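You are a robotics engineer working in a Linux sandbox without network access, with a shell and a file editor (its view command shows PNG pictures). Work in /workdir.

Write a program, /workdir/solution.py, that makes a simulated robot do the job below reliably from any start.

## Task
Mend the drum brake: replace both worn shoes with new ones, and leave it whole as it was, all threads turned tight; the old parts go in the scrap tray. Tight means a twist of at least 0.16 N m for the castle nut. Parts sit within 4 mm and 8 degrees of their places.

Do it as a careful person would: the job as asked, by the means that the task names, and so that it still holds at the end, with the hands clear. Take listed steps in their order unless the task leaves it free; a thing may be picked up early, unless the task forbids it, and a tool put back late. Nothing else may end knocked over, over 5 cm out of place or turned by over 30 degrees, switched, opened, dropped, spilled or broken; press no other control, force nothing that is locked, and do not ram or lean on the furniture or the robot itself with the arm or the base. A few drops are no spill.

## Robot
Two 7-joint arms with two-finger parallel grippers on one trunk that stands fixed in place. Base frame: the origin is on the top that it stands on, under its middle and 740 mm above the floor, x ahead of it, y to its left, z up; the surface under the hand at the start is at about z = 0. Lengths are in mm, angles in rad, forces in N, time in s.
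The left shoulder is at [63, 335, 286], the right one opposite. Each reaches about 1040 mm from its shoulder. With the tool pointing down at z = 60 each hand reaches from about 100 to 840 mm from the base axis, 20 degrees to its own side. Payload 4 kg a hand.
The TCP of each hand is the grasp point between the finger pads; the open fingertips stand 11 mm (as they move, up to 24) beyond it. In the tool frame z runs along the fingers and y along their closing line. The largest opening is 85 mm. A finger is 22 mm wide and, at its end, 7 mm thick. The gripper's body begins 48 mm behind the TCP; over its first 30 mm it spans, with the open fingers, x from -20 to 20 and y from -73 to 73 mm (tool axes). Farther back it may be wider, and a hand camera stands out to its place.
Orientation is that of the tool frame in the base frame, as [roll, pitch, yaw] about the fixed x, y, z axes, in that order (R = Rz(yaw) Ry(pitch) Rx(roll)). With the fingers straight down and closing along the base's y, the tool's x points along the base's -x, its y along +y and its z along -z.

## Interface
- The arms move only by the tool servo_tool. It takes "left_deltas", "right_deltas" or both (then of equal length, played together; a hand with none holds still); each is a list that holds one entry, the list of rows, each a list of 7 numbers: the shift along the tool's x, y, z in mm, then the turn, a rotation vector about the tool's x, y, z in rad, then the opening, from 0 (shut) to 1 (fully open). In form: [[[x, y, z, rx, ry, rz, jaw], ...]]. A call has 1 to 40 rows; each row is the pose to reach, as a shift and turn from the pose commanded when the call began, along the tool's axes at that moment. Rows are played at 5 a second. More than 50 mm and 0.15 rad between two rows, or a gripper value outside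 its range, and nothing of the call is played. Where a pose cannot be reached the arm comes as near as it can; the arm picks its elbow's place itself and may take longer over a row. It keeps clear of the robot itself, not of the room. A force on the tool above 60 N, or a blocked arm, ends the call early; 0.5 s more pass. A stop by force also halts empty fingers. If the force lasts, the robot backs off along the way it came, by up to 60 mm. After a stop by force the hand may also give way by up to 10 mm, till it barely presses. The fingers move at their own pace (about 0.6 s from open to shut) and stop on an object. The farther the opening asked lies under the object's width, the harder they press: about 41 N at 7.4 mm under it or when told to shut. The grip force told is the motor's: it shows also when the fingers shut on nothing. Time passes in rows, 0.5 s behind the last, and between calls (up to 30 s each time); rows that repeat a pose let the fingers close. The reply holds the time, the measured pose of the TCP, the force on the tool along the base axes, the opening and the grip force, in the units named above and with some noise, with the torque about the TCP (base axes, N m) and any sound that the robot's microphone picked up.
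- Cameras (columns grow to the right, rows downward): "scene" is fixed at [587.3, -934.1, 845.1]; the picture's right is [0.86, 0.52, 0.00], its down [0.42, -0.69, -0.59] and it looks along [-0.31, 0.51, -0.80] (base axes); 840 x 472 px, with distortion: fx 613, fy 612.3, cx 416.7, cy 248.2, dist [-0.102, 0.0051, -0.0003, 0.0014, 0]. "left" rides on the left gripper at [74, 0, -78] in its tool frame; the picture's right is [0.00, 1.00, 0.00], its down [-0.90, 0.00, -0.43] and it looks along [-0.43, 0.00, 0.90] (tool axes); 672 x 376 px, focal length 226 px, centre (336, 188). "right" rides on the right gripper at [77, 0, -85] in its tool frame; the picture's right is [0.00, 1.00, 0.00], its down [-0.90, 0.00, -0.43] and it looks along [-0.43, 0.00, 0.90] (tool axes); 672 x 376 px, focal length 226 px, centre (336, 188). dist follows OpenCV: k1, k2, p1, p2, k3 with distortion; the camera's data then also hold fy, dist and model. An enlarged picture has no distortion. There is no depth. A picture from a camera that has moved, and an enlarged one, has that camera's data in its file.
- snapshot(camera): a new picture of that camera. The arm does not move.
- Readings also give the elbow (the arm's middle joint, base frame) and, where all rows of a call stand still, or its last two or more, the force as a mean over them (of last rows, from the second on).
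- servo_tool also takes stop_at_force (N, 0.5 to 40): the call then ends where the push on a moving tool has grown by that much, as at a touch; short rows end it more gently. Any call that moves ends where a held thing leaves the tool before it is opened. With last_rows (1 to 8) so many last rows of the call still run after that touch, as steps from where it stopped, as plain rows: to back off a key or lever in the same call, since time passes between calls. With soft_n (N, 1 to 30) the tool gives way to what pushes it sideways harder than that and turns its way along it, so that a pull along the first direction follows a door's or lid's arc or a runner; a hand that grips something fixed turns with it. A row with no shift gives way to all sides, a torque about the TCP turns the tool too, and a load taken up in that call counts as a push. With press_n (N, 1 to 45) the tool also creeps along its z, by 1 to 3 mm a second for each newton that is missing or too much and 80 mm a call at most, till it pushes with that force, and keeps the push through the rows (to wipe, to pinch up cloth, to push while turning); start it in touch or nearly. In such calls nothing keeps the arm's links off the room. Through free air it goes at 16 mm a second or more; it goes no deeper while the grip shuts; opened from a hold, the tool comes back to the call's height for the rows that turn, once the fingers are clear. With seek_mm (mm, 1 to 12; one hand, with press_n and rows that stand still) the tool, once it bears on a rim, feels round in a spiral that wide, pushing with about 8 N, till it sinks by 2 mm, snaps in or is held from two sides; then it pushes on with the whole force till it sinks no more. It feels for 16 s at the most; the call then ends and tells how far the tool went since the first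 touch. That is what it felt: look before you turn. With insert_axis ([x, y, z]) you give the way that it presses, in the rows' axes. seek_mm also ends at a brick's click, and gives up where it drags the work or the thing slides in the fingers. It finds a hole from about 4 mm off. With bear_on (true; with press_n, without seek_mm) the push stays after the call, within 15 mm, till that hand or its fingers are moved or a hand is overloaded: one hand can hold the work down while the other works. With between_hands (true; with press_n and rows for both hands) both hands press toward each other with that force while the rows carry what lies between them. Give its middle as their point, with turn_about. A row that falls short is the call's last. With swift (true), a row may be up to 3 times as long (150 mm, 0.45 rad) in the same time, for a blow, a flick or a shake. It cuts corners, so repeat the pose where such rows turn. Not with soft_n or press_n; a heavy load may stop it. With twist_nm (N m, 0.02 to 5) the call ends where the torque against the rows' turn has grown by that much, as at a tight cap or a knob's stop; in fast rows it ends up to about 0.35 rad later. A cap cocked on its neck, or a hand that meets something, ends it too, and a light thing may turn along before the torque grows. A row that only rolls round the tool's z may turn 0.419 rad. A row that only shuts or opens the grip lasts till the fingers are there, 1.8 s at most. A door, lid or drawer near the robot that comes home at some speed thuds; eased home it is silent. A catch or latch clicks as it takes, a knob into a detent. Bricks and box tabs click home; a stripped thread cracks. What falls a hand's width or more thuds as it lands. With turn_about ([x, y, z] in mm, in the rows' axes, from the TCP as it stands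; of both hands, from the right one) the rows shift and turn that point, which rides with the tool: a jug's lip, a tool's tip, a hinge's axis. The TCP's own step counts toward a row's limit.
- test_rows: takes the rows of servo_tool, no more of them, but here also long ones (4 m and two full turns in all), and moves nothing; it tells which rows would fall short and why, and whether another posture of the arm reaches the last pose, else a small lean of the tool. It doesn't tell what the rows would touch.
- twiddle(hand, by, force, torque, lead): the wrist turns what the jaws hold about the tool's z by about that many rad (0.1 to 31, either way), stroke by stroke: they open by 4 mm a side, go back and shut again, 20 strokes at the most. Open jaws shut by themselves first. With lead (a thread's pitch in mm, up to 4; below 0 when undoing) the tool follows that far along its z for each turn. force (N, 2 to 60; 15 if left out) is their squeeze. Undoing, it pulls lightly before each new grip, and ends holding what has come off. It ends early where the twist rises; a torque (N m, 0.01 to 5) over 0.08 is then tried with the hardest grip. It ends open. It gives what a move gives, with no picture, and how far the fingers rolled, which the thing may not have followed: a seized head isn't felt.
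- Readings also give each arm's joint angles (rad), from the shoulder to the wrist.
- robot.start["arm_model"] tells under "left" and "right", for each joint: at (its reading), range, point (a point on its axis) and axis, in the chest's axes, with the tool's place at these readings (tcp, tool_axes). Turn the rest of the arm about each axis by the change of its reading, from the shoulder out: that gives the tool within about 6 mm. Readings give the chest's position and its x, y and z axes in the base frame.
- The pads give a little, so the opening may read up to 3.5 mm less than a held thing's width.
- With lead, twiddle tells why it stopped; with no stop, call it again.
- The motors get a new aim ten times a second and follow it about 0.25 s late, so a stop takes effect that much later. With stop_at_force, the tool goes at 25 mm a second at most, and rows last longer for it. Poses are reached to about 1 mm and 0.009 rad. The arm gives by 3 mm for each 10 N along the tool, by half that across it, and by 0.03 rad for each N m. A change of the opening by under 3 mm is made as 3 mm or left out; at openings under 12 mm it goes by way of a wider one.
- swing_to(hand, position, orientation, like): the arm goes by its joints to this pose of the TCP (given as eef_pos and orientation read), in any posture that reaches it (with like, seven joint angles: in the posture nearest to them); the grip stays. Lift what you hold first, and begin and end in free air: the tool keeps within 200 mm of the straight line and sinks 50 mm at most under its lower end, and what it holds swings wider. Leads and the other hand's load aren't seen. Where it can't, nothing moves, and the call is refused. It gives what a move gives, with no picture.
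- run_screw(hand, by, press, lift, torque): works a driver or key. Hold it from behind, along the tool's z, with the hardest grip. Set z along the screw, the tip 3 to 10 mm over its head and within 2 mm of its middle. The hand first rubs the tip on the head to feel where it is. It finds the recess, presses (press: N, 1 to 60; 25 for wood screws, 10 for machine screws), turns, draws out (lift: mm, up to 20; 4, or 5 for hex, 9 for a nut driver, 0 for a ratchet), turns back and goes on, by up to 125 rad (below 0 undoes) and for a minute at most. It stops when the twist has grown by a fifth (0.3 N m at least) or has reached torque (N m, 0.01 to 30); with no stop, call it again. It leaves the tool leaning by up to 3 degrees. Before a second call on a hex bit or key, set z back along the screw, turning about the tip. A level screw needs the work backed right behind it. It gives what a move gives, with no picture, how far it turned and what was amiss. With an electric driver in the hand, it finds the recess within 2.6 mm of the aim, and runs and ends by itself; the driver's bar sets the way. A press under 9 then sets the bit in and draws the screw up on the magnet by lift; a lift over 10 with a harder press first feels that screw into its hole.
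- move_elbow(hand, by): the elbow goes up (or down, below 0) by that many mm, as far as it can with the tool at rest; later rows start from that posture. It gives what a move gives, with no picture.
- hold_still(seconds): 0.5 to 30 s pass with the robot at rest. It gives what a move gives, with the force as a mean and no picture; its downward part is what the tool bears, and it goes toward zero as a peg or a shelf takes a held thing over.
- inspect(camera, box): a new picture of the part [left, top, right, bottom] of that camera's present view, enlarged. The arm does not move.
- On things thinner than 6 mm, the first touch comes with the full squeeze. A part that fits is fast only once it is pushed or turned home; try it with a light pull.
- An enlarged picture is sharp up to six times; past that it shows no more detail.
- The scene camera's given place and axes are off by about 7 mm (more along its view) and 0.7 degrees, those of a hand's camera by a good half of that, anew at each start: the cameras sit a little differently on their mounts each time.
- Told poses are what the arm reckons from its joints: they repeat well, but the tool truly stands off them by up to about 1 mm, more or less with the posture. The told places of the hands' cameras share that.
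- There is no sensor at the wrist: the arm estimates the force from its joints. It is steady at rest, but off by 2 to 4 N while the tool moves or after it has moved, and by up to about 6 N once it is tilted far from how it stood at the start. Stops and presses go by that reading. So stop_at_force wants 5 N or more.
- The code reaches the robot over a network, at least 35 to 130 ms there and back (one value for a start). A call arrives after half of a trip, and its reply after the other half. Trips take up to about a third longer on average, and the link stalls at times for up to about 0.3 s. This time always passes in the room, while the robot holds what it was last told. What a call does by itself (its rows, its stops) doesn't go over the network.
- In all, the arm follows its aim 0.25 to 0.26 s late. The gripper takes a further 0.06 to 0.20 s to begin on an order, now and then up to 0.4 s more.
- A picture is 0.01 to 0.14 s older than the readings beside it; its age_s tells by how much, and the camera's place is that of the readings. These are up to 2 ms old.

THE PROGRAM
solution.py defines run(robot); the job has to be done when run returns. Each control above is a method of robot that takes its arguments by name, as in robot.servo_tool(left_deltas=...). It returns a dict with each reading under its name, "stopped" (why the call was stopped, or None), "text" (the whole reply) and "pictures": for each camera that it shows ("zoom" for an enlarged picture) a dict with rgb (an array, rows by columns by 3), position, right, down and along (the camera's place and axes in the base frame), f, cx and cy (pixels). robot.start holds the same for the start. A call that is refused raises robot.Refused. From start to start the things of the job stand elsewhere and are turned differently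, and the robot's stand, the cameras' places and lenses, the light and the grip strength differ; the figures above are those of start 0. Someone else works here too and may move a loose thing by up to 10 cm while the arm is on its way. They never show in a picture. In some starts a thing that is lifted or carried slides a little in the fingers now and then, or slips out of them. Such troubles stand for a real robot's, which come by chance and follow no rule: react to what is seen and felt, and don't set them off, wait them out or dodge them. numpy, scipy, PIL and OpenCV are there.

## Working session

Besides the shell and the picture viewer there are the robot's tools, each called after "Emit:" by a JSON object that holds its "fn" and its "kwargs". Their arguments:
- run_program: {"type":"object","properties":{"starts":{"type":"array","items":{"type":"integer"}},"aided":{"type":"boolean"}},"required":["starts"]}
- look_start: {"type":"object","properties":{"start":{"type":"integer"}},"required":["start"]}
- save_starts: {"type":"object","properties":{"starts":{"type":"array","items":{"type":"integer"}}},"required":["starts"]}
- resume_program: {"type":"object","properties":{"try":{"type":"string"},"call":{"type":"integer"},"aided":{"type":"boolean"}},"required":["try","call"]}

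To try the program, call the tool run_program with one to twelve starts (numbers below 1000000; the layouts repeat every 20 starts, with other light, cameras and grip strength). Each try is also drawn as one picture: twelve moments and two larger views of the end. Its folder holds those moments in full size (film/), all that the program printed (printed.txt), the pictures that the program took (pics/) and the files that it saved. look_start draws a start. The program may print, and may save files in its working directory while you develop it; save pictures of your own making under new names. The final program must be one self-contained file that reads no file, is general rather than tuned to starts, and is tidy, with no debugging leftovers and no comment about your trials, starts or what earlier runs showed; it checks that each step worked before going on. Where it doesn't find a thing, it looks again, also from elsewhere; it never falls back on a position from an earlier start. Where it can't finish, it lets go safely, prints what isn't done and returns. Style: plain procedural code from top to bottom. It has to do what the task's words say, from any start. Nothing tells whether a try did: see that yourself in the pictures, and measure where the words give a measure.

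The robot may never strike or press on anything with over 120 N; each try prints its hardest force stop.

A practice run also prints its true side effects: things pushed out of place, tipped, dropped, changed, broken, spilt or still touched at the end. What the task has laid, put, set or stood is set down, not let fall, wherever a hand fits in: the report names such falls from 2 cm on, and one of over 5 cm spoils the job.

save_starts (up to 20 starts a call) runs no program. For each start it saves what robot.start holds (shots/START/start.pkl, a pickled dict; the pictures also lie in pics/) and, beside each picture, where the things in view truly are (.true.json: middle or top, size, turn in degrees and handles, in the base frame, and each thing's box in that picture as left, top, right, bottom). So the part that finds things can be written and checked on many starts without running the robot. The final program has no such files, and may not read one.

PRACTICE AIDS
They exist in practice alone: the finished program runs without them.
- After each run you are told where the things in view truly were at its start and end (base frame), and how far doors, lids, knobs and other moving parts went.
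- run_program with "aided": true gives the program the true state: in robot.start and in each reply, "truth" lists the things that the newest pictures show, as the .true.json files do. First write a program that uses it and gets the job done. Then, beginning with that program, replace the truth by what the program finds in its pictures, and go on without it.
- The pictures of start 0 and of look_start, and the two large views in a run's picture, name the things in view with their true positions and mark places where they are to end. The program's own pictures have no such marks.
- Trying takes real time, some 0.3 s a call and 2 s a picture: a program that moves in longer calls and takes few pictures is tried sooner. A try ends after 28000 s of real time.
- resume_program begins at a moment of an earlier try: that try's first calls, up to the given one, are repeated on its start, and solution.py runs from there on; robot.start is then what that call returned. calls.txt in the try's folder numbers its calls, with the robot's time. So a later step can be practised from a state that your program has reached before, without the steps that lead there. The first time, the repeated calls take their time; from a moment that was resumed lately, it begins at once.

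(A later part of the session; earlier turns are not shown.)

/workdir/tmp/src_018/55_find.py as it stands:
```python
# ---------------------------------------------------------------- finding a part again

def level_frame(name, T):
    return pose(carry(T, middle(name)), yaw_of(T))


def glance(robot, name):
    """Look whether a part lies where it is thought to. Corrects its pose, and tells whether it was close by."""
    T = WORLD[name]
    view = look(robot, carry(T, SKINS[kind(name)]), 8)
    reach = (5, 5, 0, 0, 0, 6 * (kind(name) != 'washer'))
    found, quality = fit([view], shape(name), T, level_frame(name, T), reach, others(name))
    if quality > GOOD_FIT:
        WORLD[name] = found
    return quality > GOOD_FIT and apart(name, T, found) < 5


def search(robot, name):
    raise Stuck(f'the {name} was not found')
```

```bash
cd /workdir; cat src/45_plan.py src/50_survey.py
```

```text
# ---------------------------------------------------------------- choosing a grip and a place

def grips(width, opening, places, pitches, depths, makeshift=False, rolls=(0,)):
    """Tool poses in a part's frame. The fingers close along each place's y, with their tips each depth past it.

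    A part that is taken with a roll about its x turns by that much between the closing fingers.
    """
    held = [(place @ pose(yaw=turn) @ FINGERS_DOWN @ pose(pitch=pitch) @ pose((0, 0, depth - tip_reach(width))), 0.4 * rank)
            for place in places for turn in (0, 180) for pitch in pitches for rank, depth in enumerate(depths)]
    return [dict(pose=pose(roll=roll) @ T, held=T, width=width, opening=opening, makeshift=makeshift, cost=cost + 2 * makeshift)
            for T, cost in held for roll in rolls]


ALL_ROUND = range(-180, 180, 15)
NUT_FLATS, NUT_CORNERS = ([pose((0, 0, 6), yaw) for yaw in range(first, 180, 60)] for first in (30, 0))
WASHER_RIM, DRUM_HUB = ([pose((0, 0, z), yaw) for yaw in range(0, 180, 15)] for z in (3, 46))
SPRING_COIL, SPRING_ENDS = ([pose((x, 0, 0), roll=roll) for x in places for roll in range(-90, 91, 45)]
                            for places in ((-16, -8, 0, 8, 16), (-29, -23, 23, 29)))
GRIPS = dict(
    nut=grips(24, 38, NUT_FLATS, [0], [4.5]) + grips(24, 36, NUT_FLATS, ALL_ROUND, [7, 4, 1, -2], True)
    + grips(28, 38, NUT_CORNERS, ALL_ROUND, [7, 4, 1, -2], True),
    washer=grips(30, 42, WASHER_RIM, [0], [2]) + grips(30, 38, WASHER_RIM, ALL_ROUND, [7, 2, -1], True),
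    drum=grips(40, 58, DRUM_HUB, [-8, 0, 8], [8]) + grips(40, 54, DRUM_HUB, [-30, -15, 0, 15, 30], [6, 2], True),
    spring=grips(12, 15.5, [pose((x, 0, 0)) for x in (-9, -7, 7, 9)], [-18, -14, 14, 18], [0.6], rolls=(-15, -11, 0, 11, 15))
    + grips(12, 15.5, [pose((x, 0, 0)) for x in (-8, 8)], [0], [2.5], rolls=(-15, -11, 0, 11, 15))
    + grips(12, 15.5, SPRING_COIL, [-30, -22, -15, 15, 22, 30], [2, 0.5], True, range(-20, 21, 10))
    + grips(12, 15.5, SPRING_COIL + SPRING_ENDS, [-14, -7, 0, 7, 14], [3.5, 2], True, range(-20, 21, 10)),
    shoe=grips(10, 18, [pose(56.3 * unit(a) + 14 * UP, a + 90) for a in (-12, 0, 12)], [-30, -24, -18, -9, 0, 9, 18, 24, 30], [2])
    + grips(10, 18, [pose(56.3 * unit(a) + 16 * UP, a + 90) for a in range(-20, 21, 10)], range(-70, 71, 10), [2], True)
    + grips(26, 36, [pose(49 * unit(a) + 3 * UP, a + 90) for a in range(-50, 51, 10)], ALL_ROUND, [6, 1], True)
    + grips(22, 32, [pose(56 * unit(a) + 11 * UP, a, 0, 90) for a in range(-60, 61, 10)], ALL_ROUND, [6, 1], True))


def strain(T, openings):
    """How awkward tool poses are for the arm; infinite where it cannot take them."""
    stretch, twist = posture(T)
    lean = np.degrees(np.arccos(np.clip(-T[..., 2, 2], -1, 1)))
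    tips = T[..., 2, 3] + 22 * T[..., 2, 2] - 11 * np.abs(T[..., 2, 0]) - (openings / 2 + 7) * np.abs(T[..., 2, 1])
    cost = (lean / 25) ** 2 + (twist / 110) ** 2 + (np.maximum(290 - stretch, 0) / 50) ** 2
    return np.where((stretch > LEAST_STRETCH) & (stretch < 700) & (lean < 48) & (np.abs(twist) < 150) & (tips > 0), cost, np.inf)


def tightness(T, grip, skip):
    """A cost for how narrowly the hand gets to a pose and away, along its fingers and straight up."""
    wide, shut = hand_skin(grip['opening']), hand_skin(grip['width'])
    least = min(room(carry(T, shut), skip[0]), room(carry(T, wide), skip[1])) + 0.7
    for back in (3, 10, 20, 32, 46, 60):
        if least > 0.9:
            least = min(least, room(carry(T, wide - back * UP), skip[1]), room(carry(T, shut) + back * UP, skip[0]))
    return 1.5 * max(4 - least, 0) + 0.1 * max(10 - least, 0) if least > 0.9 else np.inf


def blocked(poses, openings):
    """A quick test of many tool poses: which put some point of the open hand inside a thing."""
    free = np.ones(len(poses), bool)
    for opening, every in itertools.product(np.unique(openings), (101, 19)):
        rows = np.flatnonzero(free & (openings == opening))
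        points = hand_skin(opening)[::every] @ poses[rows, :3, :3].transpose(0, 2, 1) + poses[rows, None, :3, 3]
        free[rows] = gaps(points, 1).min(1) > 0.2
    return ~free


def plan(name, goals, choice):
    """The best of the grips and goals for moving a part, or None. goals are (cost, pose)."""
    if not goals:
        return None
    taken, held, openings, costs = (np.array([grip[key] for grip in choice]) for key in ('pose', 'held', 'opening', 'cost'))
    usable = np.arange(len(choice))
    if name in WORLD:
        costs = costs + strain(WORLD[name] @ taken, openings)
        usable = usable[np.isfinite(costs)]
        usable = usable[~blocked(WORLD[name] @ taken[usable], openings[usable])]
    totals = np.array([cost + costs[usable] + strain(goal @ held[usable], openings[usable]) for cost, goal in goals])
    taking, best, least, checks = {} if name in WORLD else {0: 0}, None, np.inf, 1500
    for flat in np.argsort(totals, axis=None):
        row, column = divmod(flat, len(usable))
        if totals[row, column] >= least or checks <= 0:
            break
        grip, goal = choice[usable[column]], goals[row][1]
        if column not in taking:
            taking[column], checks = tightness(WORLD[name] @ grip['pose'], grip, (name, None)), checks - 1
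        if totals[row, column] + taking[column] < least:
            total, checks = totals[row, column] + taking[column] + tightness(goal @ grip['held'], grip, (name, name)), checks - 1
            if total < least - 0.3:
                best, least, checks = (grip, goal), total, min(checks, 100)
    return best


def off_kept_place(name, points):
    """How far the points lie from the place on the bench that is kept free for the drum."""
    if name == 'drum' or STATE['kept place'] is None:
        return np.inf
    return np.linalg.norm((points - STATE['kept place'])[:, :2], axis=1) - girth('drum')


def free_places(name, count):
    """Places on bare bench with room for a part, as (cost, point): near it, and far from edges and other things."""
    points = STATE['map'][::6, ::6].reshape(-1, 3).astype(float)
    margin = STATE['inland'][::6, ::6].ravel() - girth(name)
    gap = np.minimum(gaps(points + 5 * UP, girth(name) + 40, name), off_kept_place(name, points)) - girth(name)
    here = carry(WORLD[name] if name in WORLD else held_pose(), middle(name))
    costs = np.linalg.norm((points - here)[:, :2], axis=1) / 100 \
        + np.maximum(60 - margin, 0) / 25 + np.maximum(38 - gap, 0) / 10 \
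        + np.maximum(np.abs(np.linalg.norm((points - SHOULDER)[:, :2], axis=1) - 430) - 140, 0) / 30
    costs[(margin < 8) | (gap < 12)] = np.inf
    places = []
    while len(places) < count and np.isfinite(costs.min()):
        places.append((costs.min(), points[costs.argmin()]))
        costs[np.linalg.norm(points - places[-1][1], axis=1) < 30] = np.inf
    return places


def bench_goals(name):
    """Upright poses for a part on the bench. A rolled spring is let go just over it, turned so that it tips towards flat."""
    rolls = [(0, 0), (7, 5.5), (45, 0), (52, 5.5), (90, 0)] if kind(name) == 'spring' else [(0, 0)]
    return [(cost + roll / 4, standing(name, pose(yaw=yaw, roll=side), place + height * UP)) for cost, place in free_places(name, 8)
            for yaw in range(0, 360, 30) for roll, height in rolls for side in {roll, -roll}]


def lies_free(name, T):
    """Whether a part lies on the bench with room round it."""
    points = carry(T, SKINS[kind(name)])
    return points[:, 2].min() < 3 and room(points + 12 * UP, name) > 5 and np.min(off_kept_place(name, points)) > 8


def in_tray(T):
    """Whether a shoe in that pose lies in the tray."""
    points = carry(np.linalg.inv(WORLD['tray']) @ T, SKINS['shoe'])
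    return (np.abs(points[:, :2]) < [85, 80]).all() and points[:, 2].min() < 33


def tray_goals(name):
    """Poses for a shoe in the tray, the ones off its middle first so that another finds room."""
    goals = []
    for x, y, yaw in itertools.product(range(-45, 46, 15), range(-45, 46, 15), range(0, 360, 30)):
        T = WORLD['tray'] @ standing(name, pose(yaw=yaw), np.array([x, y, 4.0]))
        points = carry(np.linalg.inv(WORLD['tray']) @ T, SKINS['shoe'])
        if (np.abs(points[:, :2]) < [75, 70]).all():
            crowded = room(carry(T, SKINS['shoe']) + 6 * UP, name) < 5
            goals.append((8 * crowded - math.hypot(x, y) / 15, raised(T, 27 * crowded)))
    return goals


def regrip_plan(name, goals):
    """A move to the bench that turns a part so that it can be taken to one of the goals, or at least nearer to upright."""
    fitting = np.array([grip['pose'] for grip in GRIPS[kind(name)] if not grip['makeshift'] and any(
        np.isfinite(strain(goal @ grip['held'], grip['opening'])) and np.isfinite(tightness(goal @ grip['held'], grip, (name, name)))
        for _, goal in goals[:12])]).reshape(-1, 4, 4)
    upright_goals = [(cost + strain(levelled(T) @ fitting, 18).min(initial=np.inf), T) for cost, T in bench_goals(name)]
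    turn = shifted(WORLD[name], -WORLD[name][:3, 3])
    tipped = [nudge([0, 0, 0, *(angle * unit(axis))]) @ turn for axis in range(0, 360, 15) for angle in (30, 45, 60, 75)]
    tipped = sorted((T for T in tipped if tilt_of(T) < tilt_of(turn) - 15), key=tilt_of)[:24]
    return plan(name, upright_goals, GRIPS[kind(name)]) or plan(name, [
        (cost + tilt_of(T) / 6, standing(name, pose(yaw=yaw) @ T, place))
        for cost, place in free_places(name, 3) for T in tipped for yaw in range(0, 360, 45)], GRIPS[kind(name)])


# ---------------------------------------------------------------- the first look round

CLOSED_BRAKE = PLATE + [dict(s, z=(s['z'][0] + STACK['drum'], s['z'][1] + STACK['drum'])) for s in DRUM[:3]]


def turns(period, step, z=0.0):
    return [pose((0, 0, z), yaw) for yaw in np.arange(0, period, step)]


def calibrate(views, T):
    """Find how the hand camera sits on its mount, and the brake with its drum, washer and nut. Gives the fit's quality."""
    seen = [fit([view], CLOSED_BRAKE, T, T, (14, 14, 12, 0, 0, 3))[0] for view in views]
    A = np.vstack([np.hstack([-view['told'][:3, :3], np.eye(3, 2)]) for view in views])
    misses, weights = np.concatenate([U[:3, 3] - T[:3, 3] for U in seen]), np.ones(len(A))
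    for _ in range(6):
        x = np.linalg.lstsq(A * weights[:, None], misses * weights, rcond=None)[0]
        weights = 1 / np.hypot(1.5, misses - A @ x)
    STATE['hand mount'] = STATE['hand mount'] @ pose(x[:3])
    WORLD['brake'] = shifted(T, (*x[3:], 0)) @ pose(yaw=np.median([yaw_of(np.linalg.inv(T) @ U) for U in seen]))
    for name, z in STACK.items():
        WORLD[name] = WORLD['brake'] @ pose((0, 0, z))
    names = ['brake', *STACK]
    for widths in ((2, 1.3, 0.8, 0.5), (0.6, 0.4, 0.25, 0.25)):
        for name, period in (('drum', 72), ('nut', 60)):
            WORLD[name] = best_of(fit(views, shape(name), WORLD[name] @ U, WORLD[name], (0, 0, 0, 0, 0, 8), others(name))
                                  for U in turns(period, 12))[0]
        mount, brake = STATE['hand mount'], WORLD['brake']
        lines = [dict(trace(view, shape(name), WORLD[name], others(name)), pose=np.linalg.inv(brake) @ WORLD[name])
                 for view in views for name in names]

        def place(x):
            STATE['hand mount'] = mount @ nudge(x[:6])
            return [project(line['view'], carry(brake @ pose(x[6:9], x[9]) @ line['pose'], line['points'])) for line in lines]

        x, share = settle(lines, place, np.zeros(10), np.array([3, 3, 3, 0.6, 0.6, 0.6, 3, 3, 0.03, 2]), widths)
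        place(x)
        for name in names:
            WORLD[name] = brake @ pose(x[6:9], x[9]) @ np.linalg.inv(brake) @ WORLD[name]
    return share


def find_leaflet(views):
    """Find the leaflet that stands facing the brake, by its face being brighter just inside its rim than just outside."""
    rim = [((x, 0), (0, 18)) for x in range(-180, 181, 40)] + [((210 * k, y), (-18 * k, 0)) for k in (1, -1) for y in range(30, 200, 30)]
    pairs = carry(pose((0, -96.5, 0), roll=60), [[[*np.add(at, k * np.array(step)), 0] for k in (1, -1)] for at, step in rim])
    places, matches = lattice((350, 170, 0), (14, 14, 1)) + (0, 330, 0), []
    for yaw in range(0, 360, 5):
        turned, contrast = pose(WORLD['brake'][:3, 3], yaw), 0
        for view in views:
            pixels = project(view, carry(turned, places[:, None, None] + pairs))
            shade = sample(shades(view)[..., 2], pixels)[..., 0]
            contrast = contrast + (unhidden(view, pixels).all(-1) * (shade[..., 0] - shade[..., 1]).clip(-0.4, 0.4)).sum(1)
        matches.append((contrast.max(), turned @ pose(places[contrast.argmax()])))
    T, quality = best_of(refine(views, 'leaflet', T, (20, 20, 0, 0, 0, 5)) for _, T in sorted(matches, key=lambda match: -match[0])[:20])
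    if quality > GOOD_FIT:
        WORLD['leaflet'] = T


def map_bench(views):
    """Bare bench is where the wood's grain in two pictures agrees. Beyond it anything may stand, the taller the farther."""
    points, grains = ground_grid(WORLD['brake'][:3, 3], 480, MAP_GRID), []
    for view in views:
        pixels = project(view, points)
        image, seen = sample(shades(view), pixels).mean(-1), unhidden(view, pixels)
        grain = blur(image, 0.6) - blur(image, 2)
        grains.append((seen * grain / np.sqrt(blur(grain * grain, 2) + 1e-5), seen))
    bench = np.any([(blur(a * b, 7) > 0.4 * np.sqrt(blur(a * a, 7) * blur(b * b, 7) + 1e-3)) & sees_a & sees_b
                    for (a, sees_a), (b, sees_b) in itertools.combinations(grains, 2)], 0)
    patches = label(bench | (gaps(points + 3 * UP, 30) < 28))[0]
    bench = patches == patches[len(points) // 2, len(points) // 2]
    STATE.update(map=points, inland=distance_transform_edt(np.pad(bench, 1))[1:-1, 1:-1] * MAP_GRID,
                 heights=np.minimum(2.5 * MAP_GRID * distance_transform_edt(~bench), 290))


def find_brake(robot):
    """Look at the brake from all round, from high up and from close by. Gives the wide pictures."""
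    first = [make_view(robot.start['pictures']['scene']), make_view(robot.start['pictures']['right'], STATE['tool'], 85)]
    set_jaw(robot, 0)
    for bearing in (0, -40, 40, -80):
        score, T = best_of((spot([view], CLOSED_BRAKE, turns(90, 5), SHOULDER + (250, 0, 0), 450, 3)[0] for view in first), 0)
        if score > 0.31:
            centre, wide, near = T[:3, 3], [], []
            straighten(robot, centre)
            for twist in (-135, -45, 45, 135):
                go(robot, upright(centre + HIGH * UP, twist) @ pose((100, 0, 0)))
                wide.append(look(robot))
            score, T = spot(wide, CLOSED_BRAKE, turns(90, 3), centre, 50, 2)[0]
        if score > 0.28:
            centre = T[:3, 3]
            go(robot, upright(centre + HIGH * UP, 135))
            for twist, side in ((135, 35), (45, -35), (-45, 35), (-135, -35)):
                go(robot, upright(centre + 180 * UP, twist) @ pose((-10, side, 0)))
                near.append(look(robot, centre + 70 * UP, 85))
            if calibrate(near + wide, T) > 0.5:
                return wide
            STATE['hand mount'] = np.eye(4)
        straighten(robot, SHOULDER + 350 * unit(bearing))
        go(robot, STATE['aim'] @ pose(yaw=90))
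        first = [look(robot), make_view(robot.snapshot(camera='scene')['pictures']['scene'])]
    raise Stuck('the brake was not found')


def survey(robot):
    """Find the brake, the scrap tray, the two new shoes and the bare bench."""
    WORLD['arm'] = pose(SHOULDER * [1, 1, 0])
    tuck_in_left_arm(robot)
    views = find_brake(robot)
    find_leaflet(views)
    centre = WORLD['brake'][:3, 3]
    for bearing in (45, 135, 225, 315):
        for name in ('tray', *NEW_SHOES):
            if name not in WORLD:
                matches = spot(views, shape(name), turns(PERIOD[kind(name)], 5), centre, 430, 2.5)
                T, score = fit_matches(views, name, matches, (5, 5, 0, 0, 0, 10), 6)[0]
                if score > (1.0 if name == 'tray' else 0.8):
                    WORLD[name] = T
        if all(name in WORLD for name in ('tray', *NEW_SHOES)):
            STATE['first views'], STATE['first world'] = views[:4], dict(WORLD)
            return map_bench(views)
        rise_to(robot, HIGH)
        for twist in (-90, 90):
            go(robot, upright(centre + 130 * unit(bearing) + HIGH * UP, twist))
            views.append(look(robot))
    raise Stuck('the scrap tray or a new shoe was not found')


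def inner_parts(brake):
    """Where the worn shoes and the springs belong on a brake."""
    return {f'{which} {name}': brake @ pose(yaw=yaw) @ pose(place) for which, yaw in (('first', 0), ('second', 180))
            for name, place in (('worn shoe', (0, 0, 45)), ('spring', (0, 30.2, 66)))}


def look_inside(robot):
    """Find which way round the shoes and springs lie in the open brake."""
    brake, views = WORLD['brake'], []
    for twist in (-45, 45, 135, -135):
        visit(robot, upright(brake[:3, 3] + 165 * UP, twist) @ pose((-25, 0, 0)))
        views.append(look(robot, brake[:3, 3] + 60 * UP, 70))
        trials = []
        for turned in (brake, brake @ pose(yaw=90)):
            WORLD.update(inner_parts(turned), brake=turned)
            fits = {name: fit(views, shape(name), T, T, (3, 3, 0, 0, 0, 3), others(name)) for name, T in inner_parts(turned).items()}
            good = {name: T for name, (T, quality) in fits.items() if quality > GOOD_FIT}
            trials.append(({'brake': turned, **inner_parts(turned), **good}, np.mean([q for _, q in fits.values()])))
        found, quality = best_of(trials)
        WORLD.update(found)
        if quality > GOOD_FIT:
            return
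    raise Stuck('the shoes and springs were not found in the brake')
```

```bash
cd /workdir; cat src/55_find.py
```

```text
# ---------------------------------------------------------------- finding a part again

GREATEST_TILT = dict(nut=180, washer=90, drum=60, spring=90, shoe=180, tray=0)
PERIOD = dict(nut=60, washer=5, drum=72, spring=180, shoe=360, tray=180)
HUNT_REACH = 110.0


def glance(robot, name):
    """Look whether a part lies as and about where it is thought to, and if so correct its pose."""
    view = look(robot, carry(WORLD[name], SKINS[kind(name)]), 8)
    T, quality = refine([view], name, WORLD[name], (5, 5, 0, 0, 0, 6))
    tilted, if_tilted = refine([view], name, T, (3, 3, 4, 8, 8, 3))
    if quality > GOOD_FIT and (quality > if_tilted - 0.2 or apart(name, T, tilted) < 2.5):
        WORLD[name] = T
    return WORLD[name] is T


def look_round(robot, point, side, points, margin):
    """Four pictures of the points, taken with the hand over a point but stepped aside in turn."""
    for hub, reach in ((WORLD['brake'][:3, 3], 280), (SHOULDER, 580)):
        spoke = (point - hub) * [1, 1, 0]
        point = point - spoke * (1 - reach / max(np.linalg.norm(spoke), reach))
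    views = []
    for twist in sorted((-135, -45, 45, 135), reverse=bool(STATE['wrist roll'] > 0)):
        visit(robot, upright(point, twist) @ pose((-30, side, 0)))
        views.append(look(robot, points, margin))
    return views


@functools.cache
def all_turns(part):
    """Every way that a kind of part may be turned, in steps."""
    return [pose(yaw=yaw, pitch=tilt) @ pose(yaw=spin) for tilt in range(0, GREATEST_TILT[part] + 1, 15)
            for yaw in np.linspace(0, 360, max(1, round(24 * unit(tilt)[1])), endpoint=False)
            for spin in range(0, PERIOD[part], 15 if tilt % 180 else 5)]


def dark_places(views, centre, top):
    """Where the nut may lie: just over some surface, and darker than its surroundings in every picture."""
    points = np.stack([ground_grid(centre, HUNT_REACH + 20, 2.5, z) for z in np.arange(7, top + 14, 3)], 2)
    darkness = []
    for view in views:
        pixels = project(view, points)
        shade = blur(sample(shades(view).mean(-1), pixels)[..., 0], 0.8)
        body, ring = (np.sort([np.roll(shade, np.rint(radius * unit(a)[:2]).astype(int), (0, 1)) for a in range(0, 360, 30)], 0)
                      for radius in (3.4, 7.6))
        darkness.append(np.where(unhidden(view, pixels), ring[2:7].mean(0) - body[4:10].mean(0), 0.1).clip(-0.1, 0.4))
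    gap = np.minimum(gaps(points, 20, 'nut'), points[..., 2])
    return peaks(points[8:-8, 8:-8], (np.sort(darkness, 0)[:3].mean(0) * (np.abs(gap - 10) < 5))[8:-8, 8:-8], 25)


def peaks(points, scores, spacing):
    """The three points with the best scores that lie some way apart."""
    points, scores, best = np.reshape(points, (-1, 3)).astype(float), np.ravel(scores).astype(float), []
    while len(best) < 3 and scores.max() > 0:
        best.append(points[scores.argmax()])
        scores[np.linalg.norm(points - best[-1], axis=1) < spacing] = 0
    return best


def likely_places(views, name, centre, top):
    """Where the middle of a part may be, round centre and on things up to the height top."""
    if name == 'nut':
        return dark_places(views, centre, top)
    poses = [standing(name, turn, np.zeros(3)) for turn in all_turns(kind(name))]
    matches = spot(views, shape(name), poses, centre, HUNT_REACH, np.clip(girth(name) / 20, 1.8, 3), top + 3, name)
    fits = fit_matches(views, name, matches, (3, 3, 3, 9, 9, 9), 3)
    return peaks([carry(T, middle(name)) for T, _ in fits], [score - 0.6 for _, score in fits], 12)


def identify(views, name, place):
    """How a part lies whose middle is about at a place, and the quality of that fit."""
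    poses = [shifted(turn, (place[2] - 8) * UP - carry(turn, middle(name))) for turn in all_turns(kind(name))]
    matches = spot(views, shape(name), poses, place, 9, np.clip(girth(name) / 30, 0.9, 2), 16, name)
    T, quality = fit_matches(views, name, matches, (2, 2, 2, 9, 9, 9), 2, 0)[0]
    level, if_level = refine(views, name, grounded(name, levelled(T)), (2, 2, 0, 0, 0, 3))
    return grounded(name, level if tilt_of(T) < 20 and if_level > quality - 0.08 else T), quality


def hunt(robot, name, centre):
    """Look for a part round a place, however it lies and on whatever. Tells whether it is there."""
    centre, size, thought = centre * [1, 1, 0], girth(name), WORLD[name]
    known = np.vstack([carry(T, SKINS[kind(other)]) for other, T in WORLD.items() if other not in (name, 'arm', 'leaflet')])
    ground = np.vstack([[centre + (HUNT_REACH + size) * unit(a) for a in range(0, 360, 30)],
                        known[np.linalg.norm((known - centre)[:, :2], axis=1) < HUNT_REACH + size]])
    views = look_round(robot, centre + (150 + size) * UP, 70, ground, 12)
    for place in likely_places(views, name, centre, ground[:, 2].max() * (name != 'tray')):
        WORLD[name] = shifted(thought, place - carry(thought, middle(name)))
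        T, quality = identify(look_round(robot, place + (65 + size) * UP, 40, place, size + 14), name, place)
        if quality > GOOD_FIT:
            spins = range(0, 360, 72) if name == 'drum' else (0,)
            WORLD[name] = min((T @ pose(yaw=spin) for spin in spins), key=lambda U: abs(wrap(yaw_of(U) - yaw_of(thought))))
            return True
    WORLD[name] = thought
    return False


def changed_places(robot, name):
    """The places on the bench that differ most from the first pictures, apart from where known things are or were."""
    points, total, count = STATE['map'] + 5 * UP, 0, 0
    things = [*STATE['first world'].items(), *(item for item in WORLD.items() if item[0] != name)]
    for before in STATE['first views']:
        visit(robot, before['tool'])
        now = look(robot)
        covered = cover(now, [carry(T, SKINS[kind(thing)]) for thing, T in things])
        pixels = project(now, points)
        seen = unhidden(now, pixels) & (sample(cv2.dilate(covered, np.ones((5, 5))), pixels)[..., 0] == 0)
        change = (sample(shades(now), pixels) - sample(shades(before), project(before, points))) * seen[..., None]
        total = total + seen * np.sqrt(blur(np.linalg.norm(blur(change, 1.5) - blur(change, 10), axis=-1), 3))
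        count = count + seen
    return peaks(points, total / (count + 0.5) * (STATE['heights'] < 100), 100)


def search(robot, name):
    """Find a part that is not where it was thought to be: there about, where the bench has changed, or on the larger things."""
    last, STATE['jaw'] = carry(WORLD[name], middle(name)), 0.0
    if not hunt(robot, name, last):
        places = changed_places(robot, name) + [WORLD[other][:3, 3] for other in ('brake', 'drum', 'tray') if other in WORLD]
        if not any(hunt(robot, name, place) for place in places):
            raise Stuck(f'the {name} was not found')


def find(robot, name):
    """Look at a part from above, and search for it if it is not there."""
    point = carry(WORLD[name], middle(name))
    visit(robot, upright(point + (75 + girth(name) / 2) * UP, np.clip(posture(STATE['aim'])[1], -135, 135)) @ pose((-30, 0, 0)))
    if not glance(robot, name):
        search(robot, name)
```

```bash
cd /workdir; cat src/60_handle.py src/70_job.py
```

```text
# ---------------------------------------------------------------- taking and putting

STAND_BACK = pose((0, 0, -60))
VIEWPOINT = pose((-30, 0, -75))
THREAD = 11.0


def holding():
    """Whether the part is still between the fingers. One that has left them is thought to lie under the hand."""
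    if STATE['held'] and STATE['width'] < 5:
        WORLD[STATE['held']], STATE['held'], STATE['slipped'] = held_pose(), None, True
    return STATE['held'] is not None


def let_go(robot, opening):
    """Open the fingers and draw them back."""
    if STATE['held']:
        WORLD[STATE['held']], STATE['held'] = held_pose(), None
    set_jaw(robot, opening)
    go(robot, STATE['aim'] @ STAND_BACK, 8)


def creep(robot, T, force, slack):
    """Feel towards a pose until the hand is within slack of it, or bears twice at one place. Tells whether it got there."""
    for _ in range(4):
        before = STATE['tool'][:3, 3]
        stopped = go(robot, T, 3, stop_at_force=force)
        left = np.linalg.norm(STATE['tool'][:3, 3] - T[:3, 3])
        if not stopped or left < slack or np.linalg.norm(STATE['tool'][:3, 3] - before) < 2:
            break
    return left < slack + 1


def on_spindle(T):
    return np.linalg.norm(carry(np.linalg.inv(WORLD['brake']), T[:3, 3])[:2]) < 3 and tilt_of(T) < 8


def turn_nut(robot, by, torque):
    """Turn the nut with the wrist until the robot tells why it stopped."""
    for _ in range(5):
        reply = note(robot.twiddle(hand='right', by=by, force=25, lead=math.copysign(1.5, by), torque=torque))
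        STATE['aim'] = STATE['tool']
        if 'off its thread' in reply['text'] or 'twist' in (reply['stopped'] or ''):
            break
    return reply['stopped'] or ''


def take(robot, name, grip):
    """Grip a part and lift it clear; the nut is unscrewed first. Tells whether it is in the hand."""
    at = WORLD[name] @ grip['pose']
    if not go(robot, at @ STAND_BACK, 8, stop_at_force=15) and creep(robot, at, 7, 1.5):
        if name == 'nut' and on_spindle(WORLD[name]):
            STATE['tight'] = False
            turn_nut(robot, -31, 1.0)
        if abs(set_jaw(robot, 0) - grip['width']) < 4:
            STATE['held'], STATE['grip'] = name, grip['held']
            del WORLD[name]
            if creep(robot, raised(STATE['aim'], headroom(STATE['aim'])), 15, 5) or not holding():
                return holding()
            creep(robot, at, 7, 1.5)
    let_go(robot, grip['opening'])
    return False


def check_grip(robot):
    """Look how the part sits between the fingers, where it may have slid or swung."""
    name, T = STATE['held'], held_pose()
    view = look(robot, carry(T, SKINS[kind(name)]), 8)
    pads, spin, roll = STATE['tool'] @ pose((0, 0, 20)), name != 'washer', 0.0
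    if kind(name) == 'spring':
        roll = best_of((roll, fit([view], SPRING, T @ pose(roll=roll), T, (3, 1, 0, 0, 0, 0))[1]) for roll in range(-48, 49, 6))[0]
    flat, flat_quality = fit([view], shape(name), T @ pose(roll=roll), pose(pads[:3, 3]), (2.5, 2.5, 0, 0, 0, 3 * spin))
    swung, _ = fit([view], shape(name), flat, pads, (6, 0, 6, 0, 10, 0))
    free, quality = fit([view], shape(name), swung, pads, (1.5, 1.5, 1.5, 2, 2, 2 * spin))
    T, quality = best_of([(flat, flat_quality), (free, quality - 0.06)])
    if quality > 0.4:
        STATE['grip'] = np.linalg.inv(T @ pose(roll=-roll)) @ STATE['tool']


def bring(robot, goal, force):
    """Carry the held part over a pose and lower it until it bears. Gives how far above the pose that is."""
    stopped = visit(robot, goal @ STATE['grip'])
    if not holding() or stopped:
        return np.inf
    check_grip(robot)
    go(robot, raised(goal, held_pose()[2, 3] - goal[2, 3]) @ STATE['grip'], 10)
    creep(robot, raised(goal, -3) @ STATE['grip'], force, 4.5)
    return held_pose()[2, 3] - goal[2, 3] if holding() else np.inf


def seat(robot, grip, goal):
    """Feel the held part into its seat and leave it there; the nut is turned tight."""
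    name = STATE['held']
    for side in (0, 0, 1, 2, 3, 4):
        if holding() and bring(robot, shifted(goal, unit(90 * side) * (side > 0)), 10) < 4:
            if name == 'nut':
                STATE['tight'] = 'twist' in turn_nut(robot, 31, 0.3)
                goal = held_pose()
            let_go(robot, grip['opening'])
            WORLD[name] = levelled(goal)


def set_down(robot, grip, goal, goals):
    """Set the held part down on the goal, or on another if there is none or something is in the way."""
    name = STATE['held']
    for _ in range(3):
        goal = (plan(name, goals, [dict(grip, held=STATE['grip'])]) or goals[0])[1] if goal is None else goal
        height = bring(robot, goal, 6)
        farther = [(cost, T) for cost, T in goals if np.linalg.norm(carry(T, middle(name)) - carry(goal, middle(name))) > 35]
        if not holding() or height < 8 or not farther:
            break
        goal, goals = None, farther
    if holding():
        if height >= 8:
            creep(robot, raised(STATE['aim'], -carry(held_pose(), SKINS[kind(name)])[:, 2].min()), 6, 1.5)
        let_go(robot, grip['opening'])
        if height < 8:
            WORLD[name] = goal


def choose(name, goals, fitted):
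    """A grip, a pose to take the part to, and whether that is one of the goals or only on the way to a better grip."""
    usual = [grip for grip in GRIPS[kind(name)] if not grip['makeshift']]
    direct = plan(name, goals, usual) or (None if fitted else plan(name, goals, GRIPS[kind(name)]))
    choice = direct or regrip_plan(name, goals)
    return choice and (*choice, bool(direct))


def transfer(robot, name, goals, fitted, sure):
    """One try at taking a part to a goal. Unless sure, it must be seen first. Tells whether there was a grip to try."""
    choice = choose(name, goals(), fitted)
    if not choice:
        return False
    grip, goal, direct = choice
    STATE['jaw'] = grip['opening']
    stopped = visit(robot, WORLD[name] @ grip['pose'] @ VIEWPOINT)
    if not glance(robot, name) and not sure:
        return True
    if stopped or not take(robot, name, grip):
        grip['cost'] += 2
    elif direct and fitted:
        seat(robot, grip, goal)
        goal = direct = None
    elif 'worn' in name and in_tray(goal) and not visit(robot, goal @ STATE['grip']) and not glance(robot, 'tray'):
        search(robot, 'tray')
        goal = None
    if holding():
        set_down(robot, grip, goal, goals() if direct else bench_goals(name))
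    return True


def make_way(robot, name):
    """Move aside a loose part that keeps the hand from another: a spring before any other, and the drum last."""
    points, order = carry(WORLD[name], SKINS[kind(name)]), ['spring', 'washer', 'nut', 'shoe', 'drum']
    near = sorted((order.index(kind(other)), distance(shape(other), carry(np.linalg.inv(T), points)).min(), other)
                  for other, T in WORLD.items() if other != name and kind(other) in order and not (other in STACK and on_spindle(T)))
    for _, gap, other in near:
        if gap < 50:
            find(robot, other)
            if transfer(robot, other, lambda: bench_goals(other), False, True):
                return find(robot, other)
    raise Stuck(f'there is no way to grip the {name}')


def move(robot, name, goals, arrived, fitted=False):
    """Bring a part to one of the poses that goals() gives, until a look shows that it has arrived."""
    tries = 0
    while not arrived(WORLD[name]):
        if tries == 14:
            raise Stuck(f'the {name} could not be brought to its place')
        if not transfer(robot, name, goals, fitted, tries > 0) and tries > 0:
            make_way(robot, name)
        find(robot, name)
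        tries += 1


# ---------------------------------------------------------------- the job

WORN_SHOES = ('first worn shoe', 'second worn shoe')
NEW_SHOES = ('first new shoe', 'second new shoe')
SPRINGS = ('first spring', 'second spring')
STEPS = ('take off the nut, the washer and the drum', 'unhook the springs', 'lay the worn shoes in the scrap tray',
         'fit the new shoes, the springs and the drum', 'put back the washer', 'turn the nut tight')


def park(robot, name):
    """Lay a part on free bench."""
    move(robot, name, lambda: bench_goals(name), lambda T: tilt_of(T) < 6 and lies_free(name, T))


def scrap(robot, name):
    """Lay a worn shoe in the scrap tray."""
    move(robot, name, lambda: tray_goals(name), in_tray)


def seats(name):
    """The poses in which a part sits in the brake. A spring has them only while both new shoes sit."""
    if name not in SPRINGS:
        return [STATE['homes'][name]]
    if not all(map(sits, NEW_SHOES)):
        return []
    side = 1 if name == SPRINGS[0] else -1
    a, b = (carry(WORLD[shoe], (33.2, 30.2 * side * k, 21)) for shoe, k in zip(NEW_SHOES, (1, -1)))
    yaw = math.degrees(math.atan2(*(side * (a - b))[1::-1]))
    return [pose((a + b) / 2, yaw + turn, 0, roll) for roll in (0, -9, 9, -12, 12, -15, 15) for turn in (0, 180)]


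def sits(name):
    return any(apart(name, WORLD[name], T) < (2 if kind(name) == 'shoe' else 3) for T in seats(name))


def refit(robot, name, give_up=lambda: False):
    """Put a part on its seat."""
    move(robot, name, lambda: [(tilt_of(T) / 5, T) for T in seats(name)],
         lambda _: sits(name) or not seats(name) or give_up(), True)


def rebuild(robot):
    """Fit the new shoes and the springs, and when a last look shows all four in their places, the drum.

    A drum that slips may knock them off, so they are then looked at again.
    """
    for _ in range(6):
        park(robot, 'drum')
        for name in NEW_SHOES:
            if not sits(name):
                for spring in SPRINGS:
                    park(robot, spring)
                refit(robot, name)
        find(robot, NEW_SHOES[0])
        for name in SPRINGS:
            refit(robot, name)
        for name in SPRINGS + NEW_SHOES:
            find(robot, name)
        if all(map(sits, NEW_SHOES + SPRINGS)):
            STATE['slipped'] = False
            refit(robot, 'drum', lambda: STATE['slipped'])
            if sits('drum'):
                return
    raise Stuck('the new shoes, the springs and the drum do not stay in their places')


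def mend(robot):
    """Do the steps in their order, and count each when a look has shown it done."""
    survey(robot)
    homes = STATE['homes'] = {name: WORLD[name] for name in STACK}
    WORLD.update(inner_parts(WORLD['brake']))
    STATE['kept place'] = next((place for _, place in free_places('drum', 1)), None)
    for name in ('nut', 'washer', 'drum'):
        park(robot, name)
    STATE['kept place'] = None
    STATE['steps done'] += 1

    look_inside(robot)
    homes.update({new: WORLD[worn] for new, worn in zip(NEW_SHOES, WORN_SHOES)})
    for name in SPRINGS:
        park(robot, name)
    STATE['steps done'] += 1

    for name in WORN_SHOES:
        scrap(robot, name)
    STATE['steps done'] += 1

    rebuild(robot)
    STATE['steps done'] += 1

    refit(robot, 'washer')
    STATE['steps done'] += 1

    move(robot, 'nut', lambda: [(0, raised(homes['nut'], THREAD))],
         lambda T: STATE['tight'] and np.linalg.norm(T[:3, 3] - homes['nut'][:3, 3]) < 3, True)
    for name in WORN_SHOES:
        scrap(robot, name)
    STATE['steps done'] += 1


def withdraw(robot):
    """Set down whatever the hand holds, and lift it clear."""
    if holding():
        width = round(STATE['width'])
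        grip = dict(pose=STATE['grip'], held=STATE['grip'], width=width, opening=width + 8, cost=0)
        set_down(robot, grip, None, bench_goals(STATE['held']))
    rise_to(robot, 250)


def run(robot):
    WORLD.clear()
    STATE.update({'hand mount': np.eye(4), 'held': None, 'jaw': 85.0, 'tight': False, 'kept place': None, 'steps done': 0})
    note(robot.start)
    STATE['aim'] = STATE['tool']
    try:
        mend(robot)
        print('The brake is mended.')
    except (Stuck, robot.Refused) as trouble:
        print(f'Stopped: {trouble}. Not done: {"; ".join(STEPS[STATE["steps done"]:])}.')
    withdraw(robot)
```

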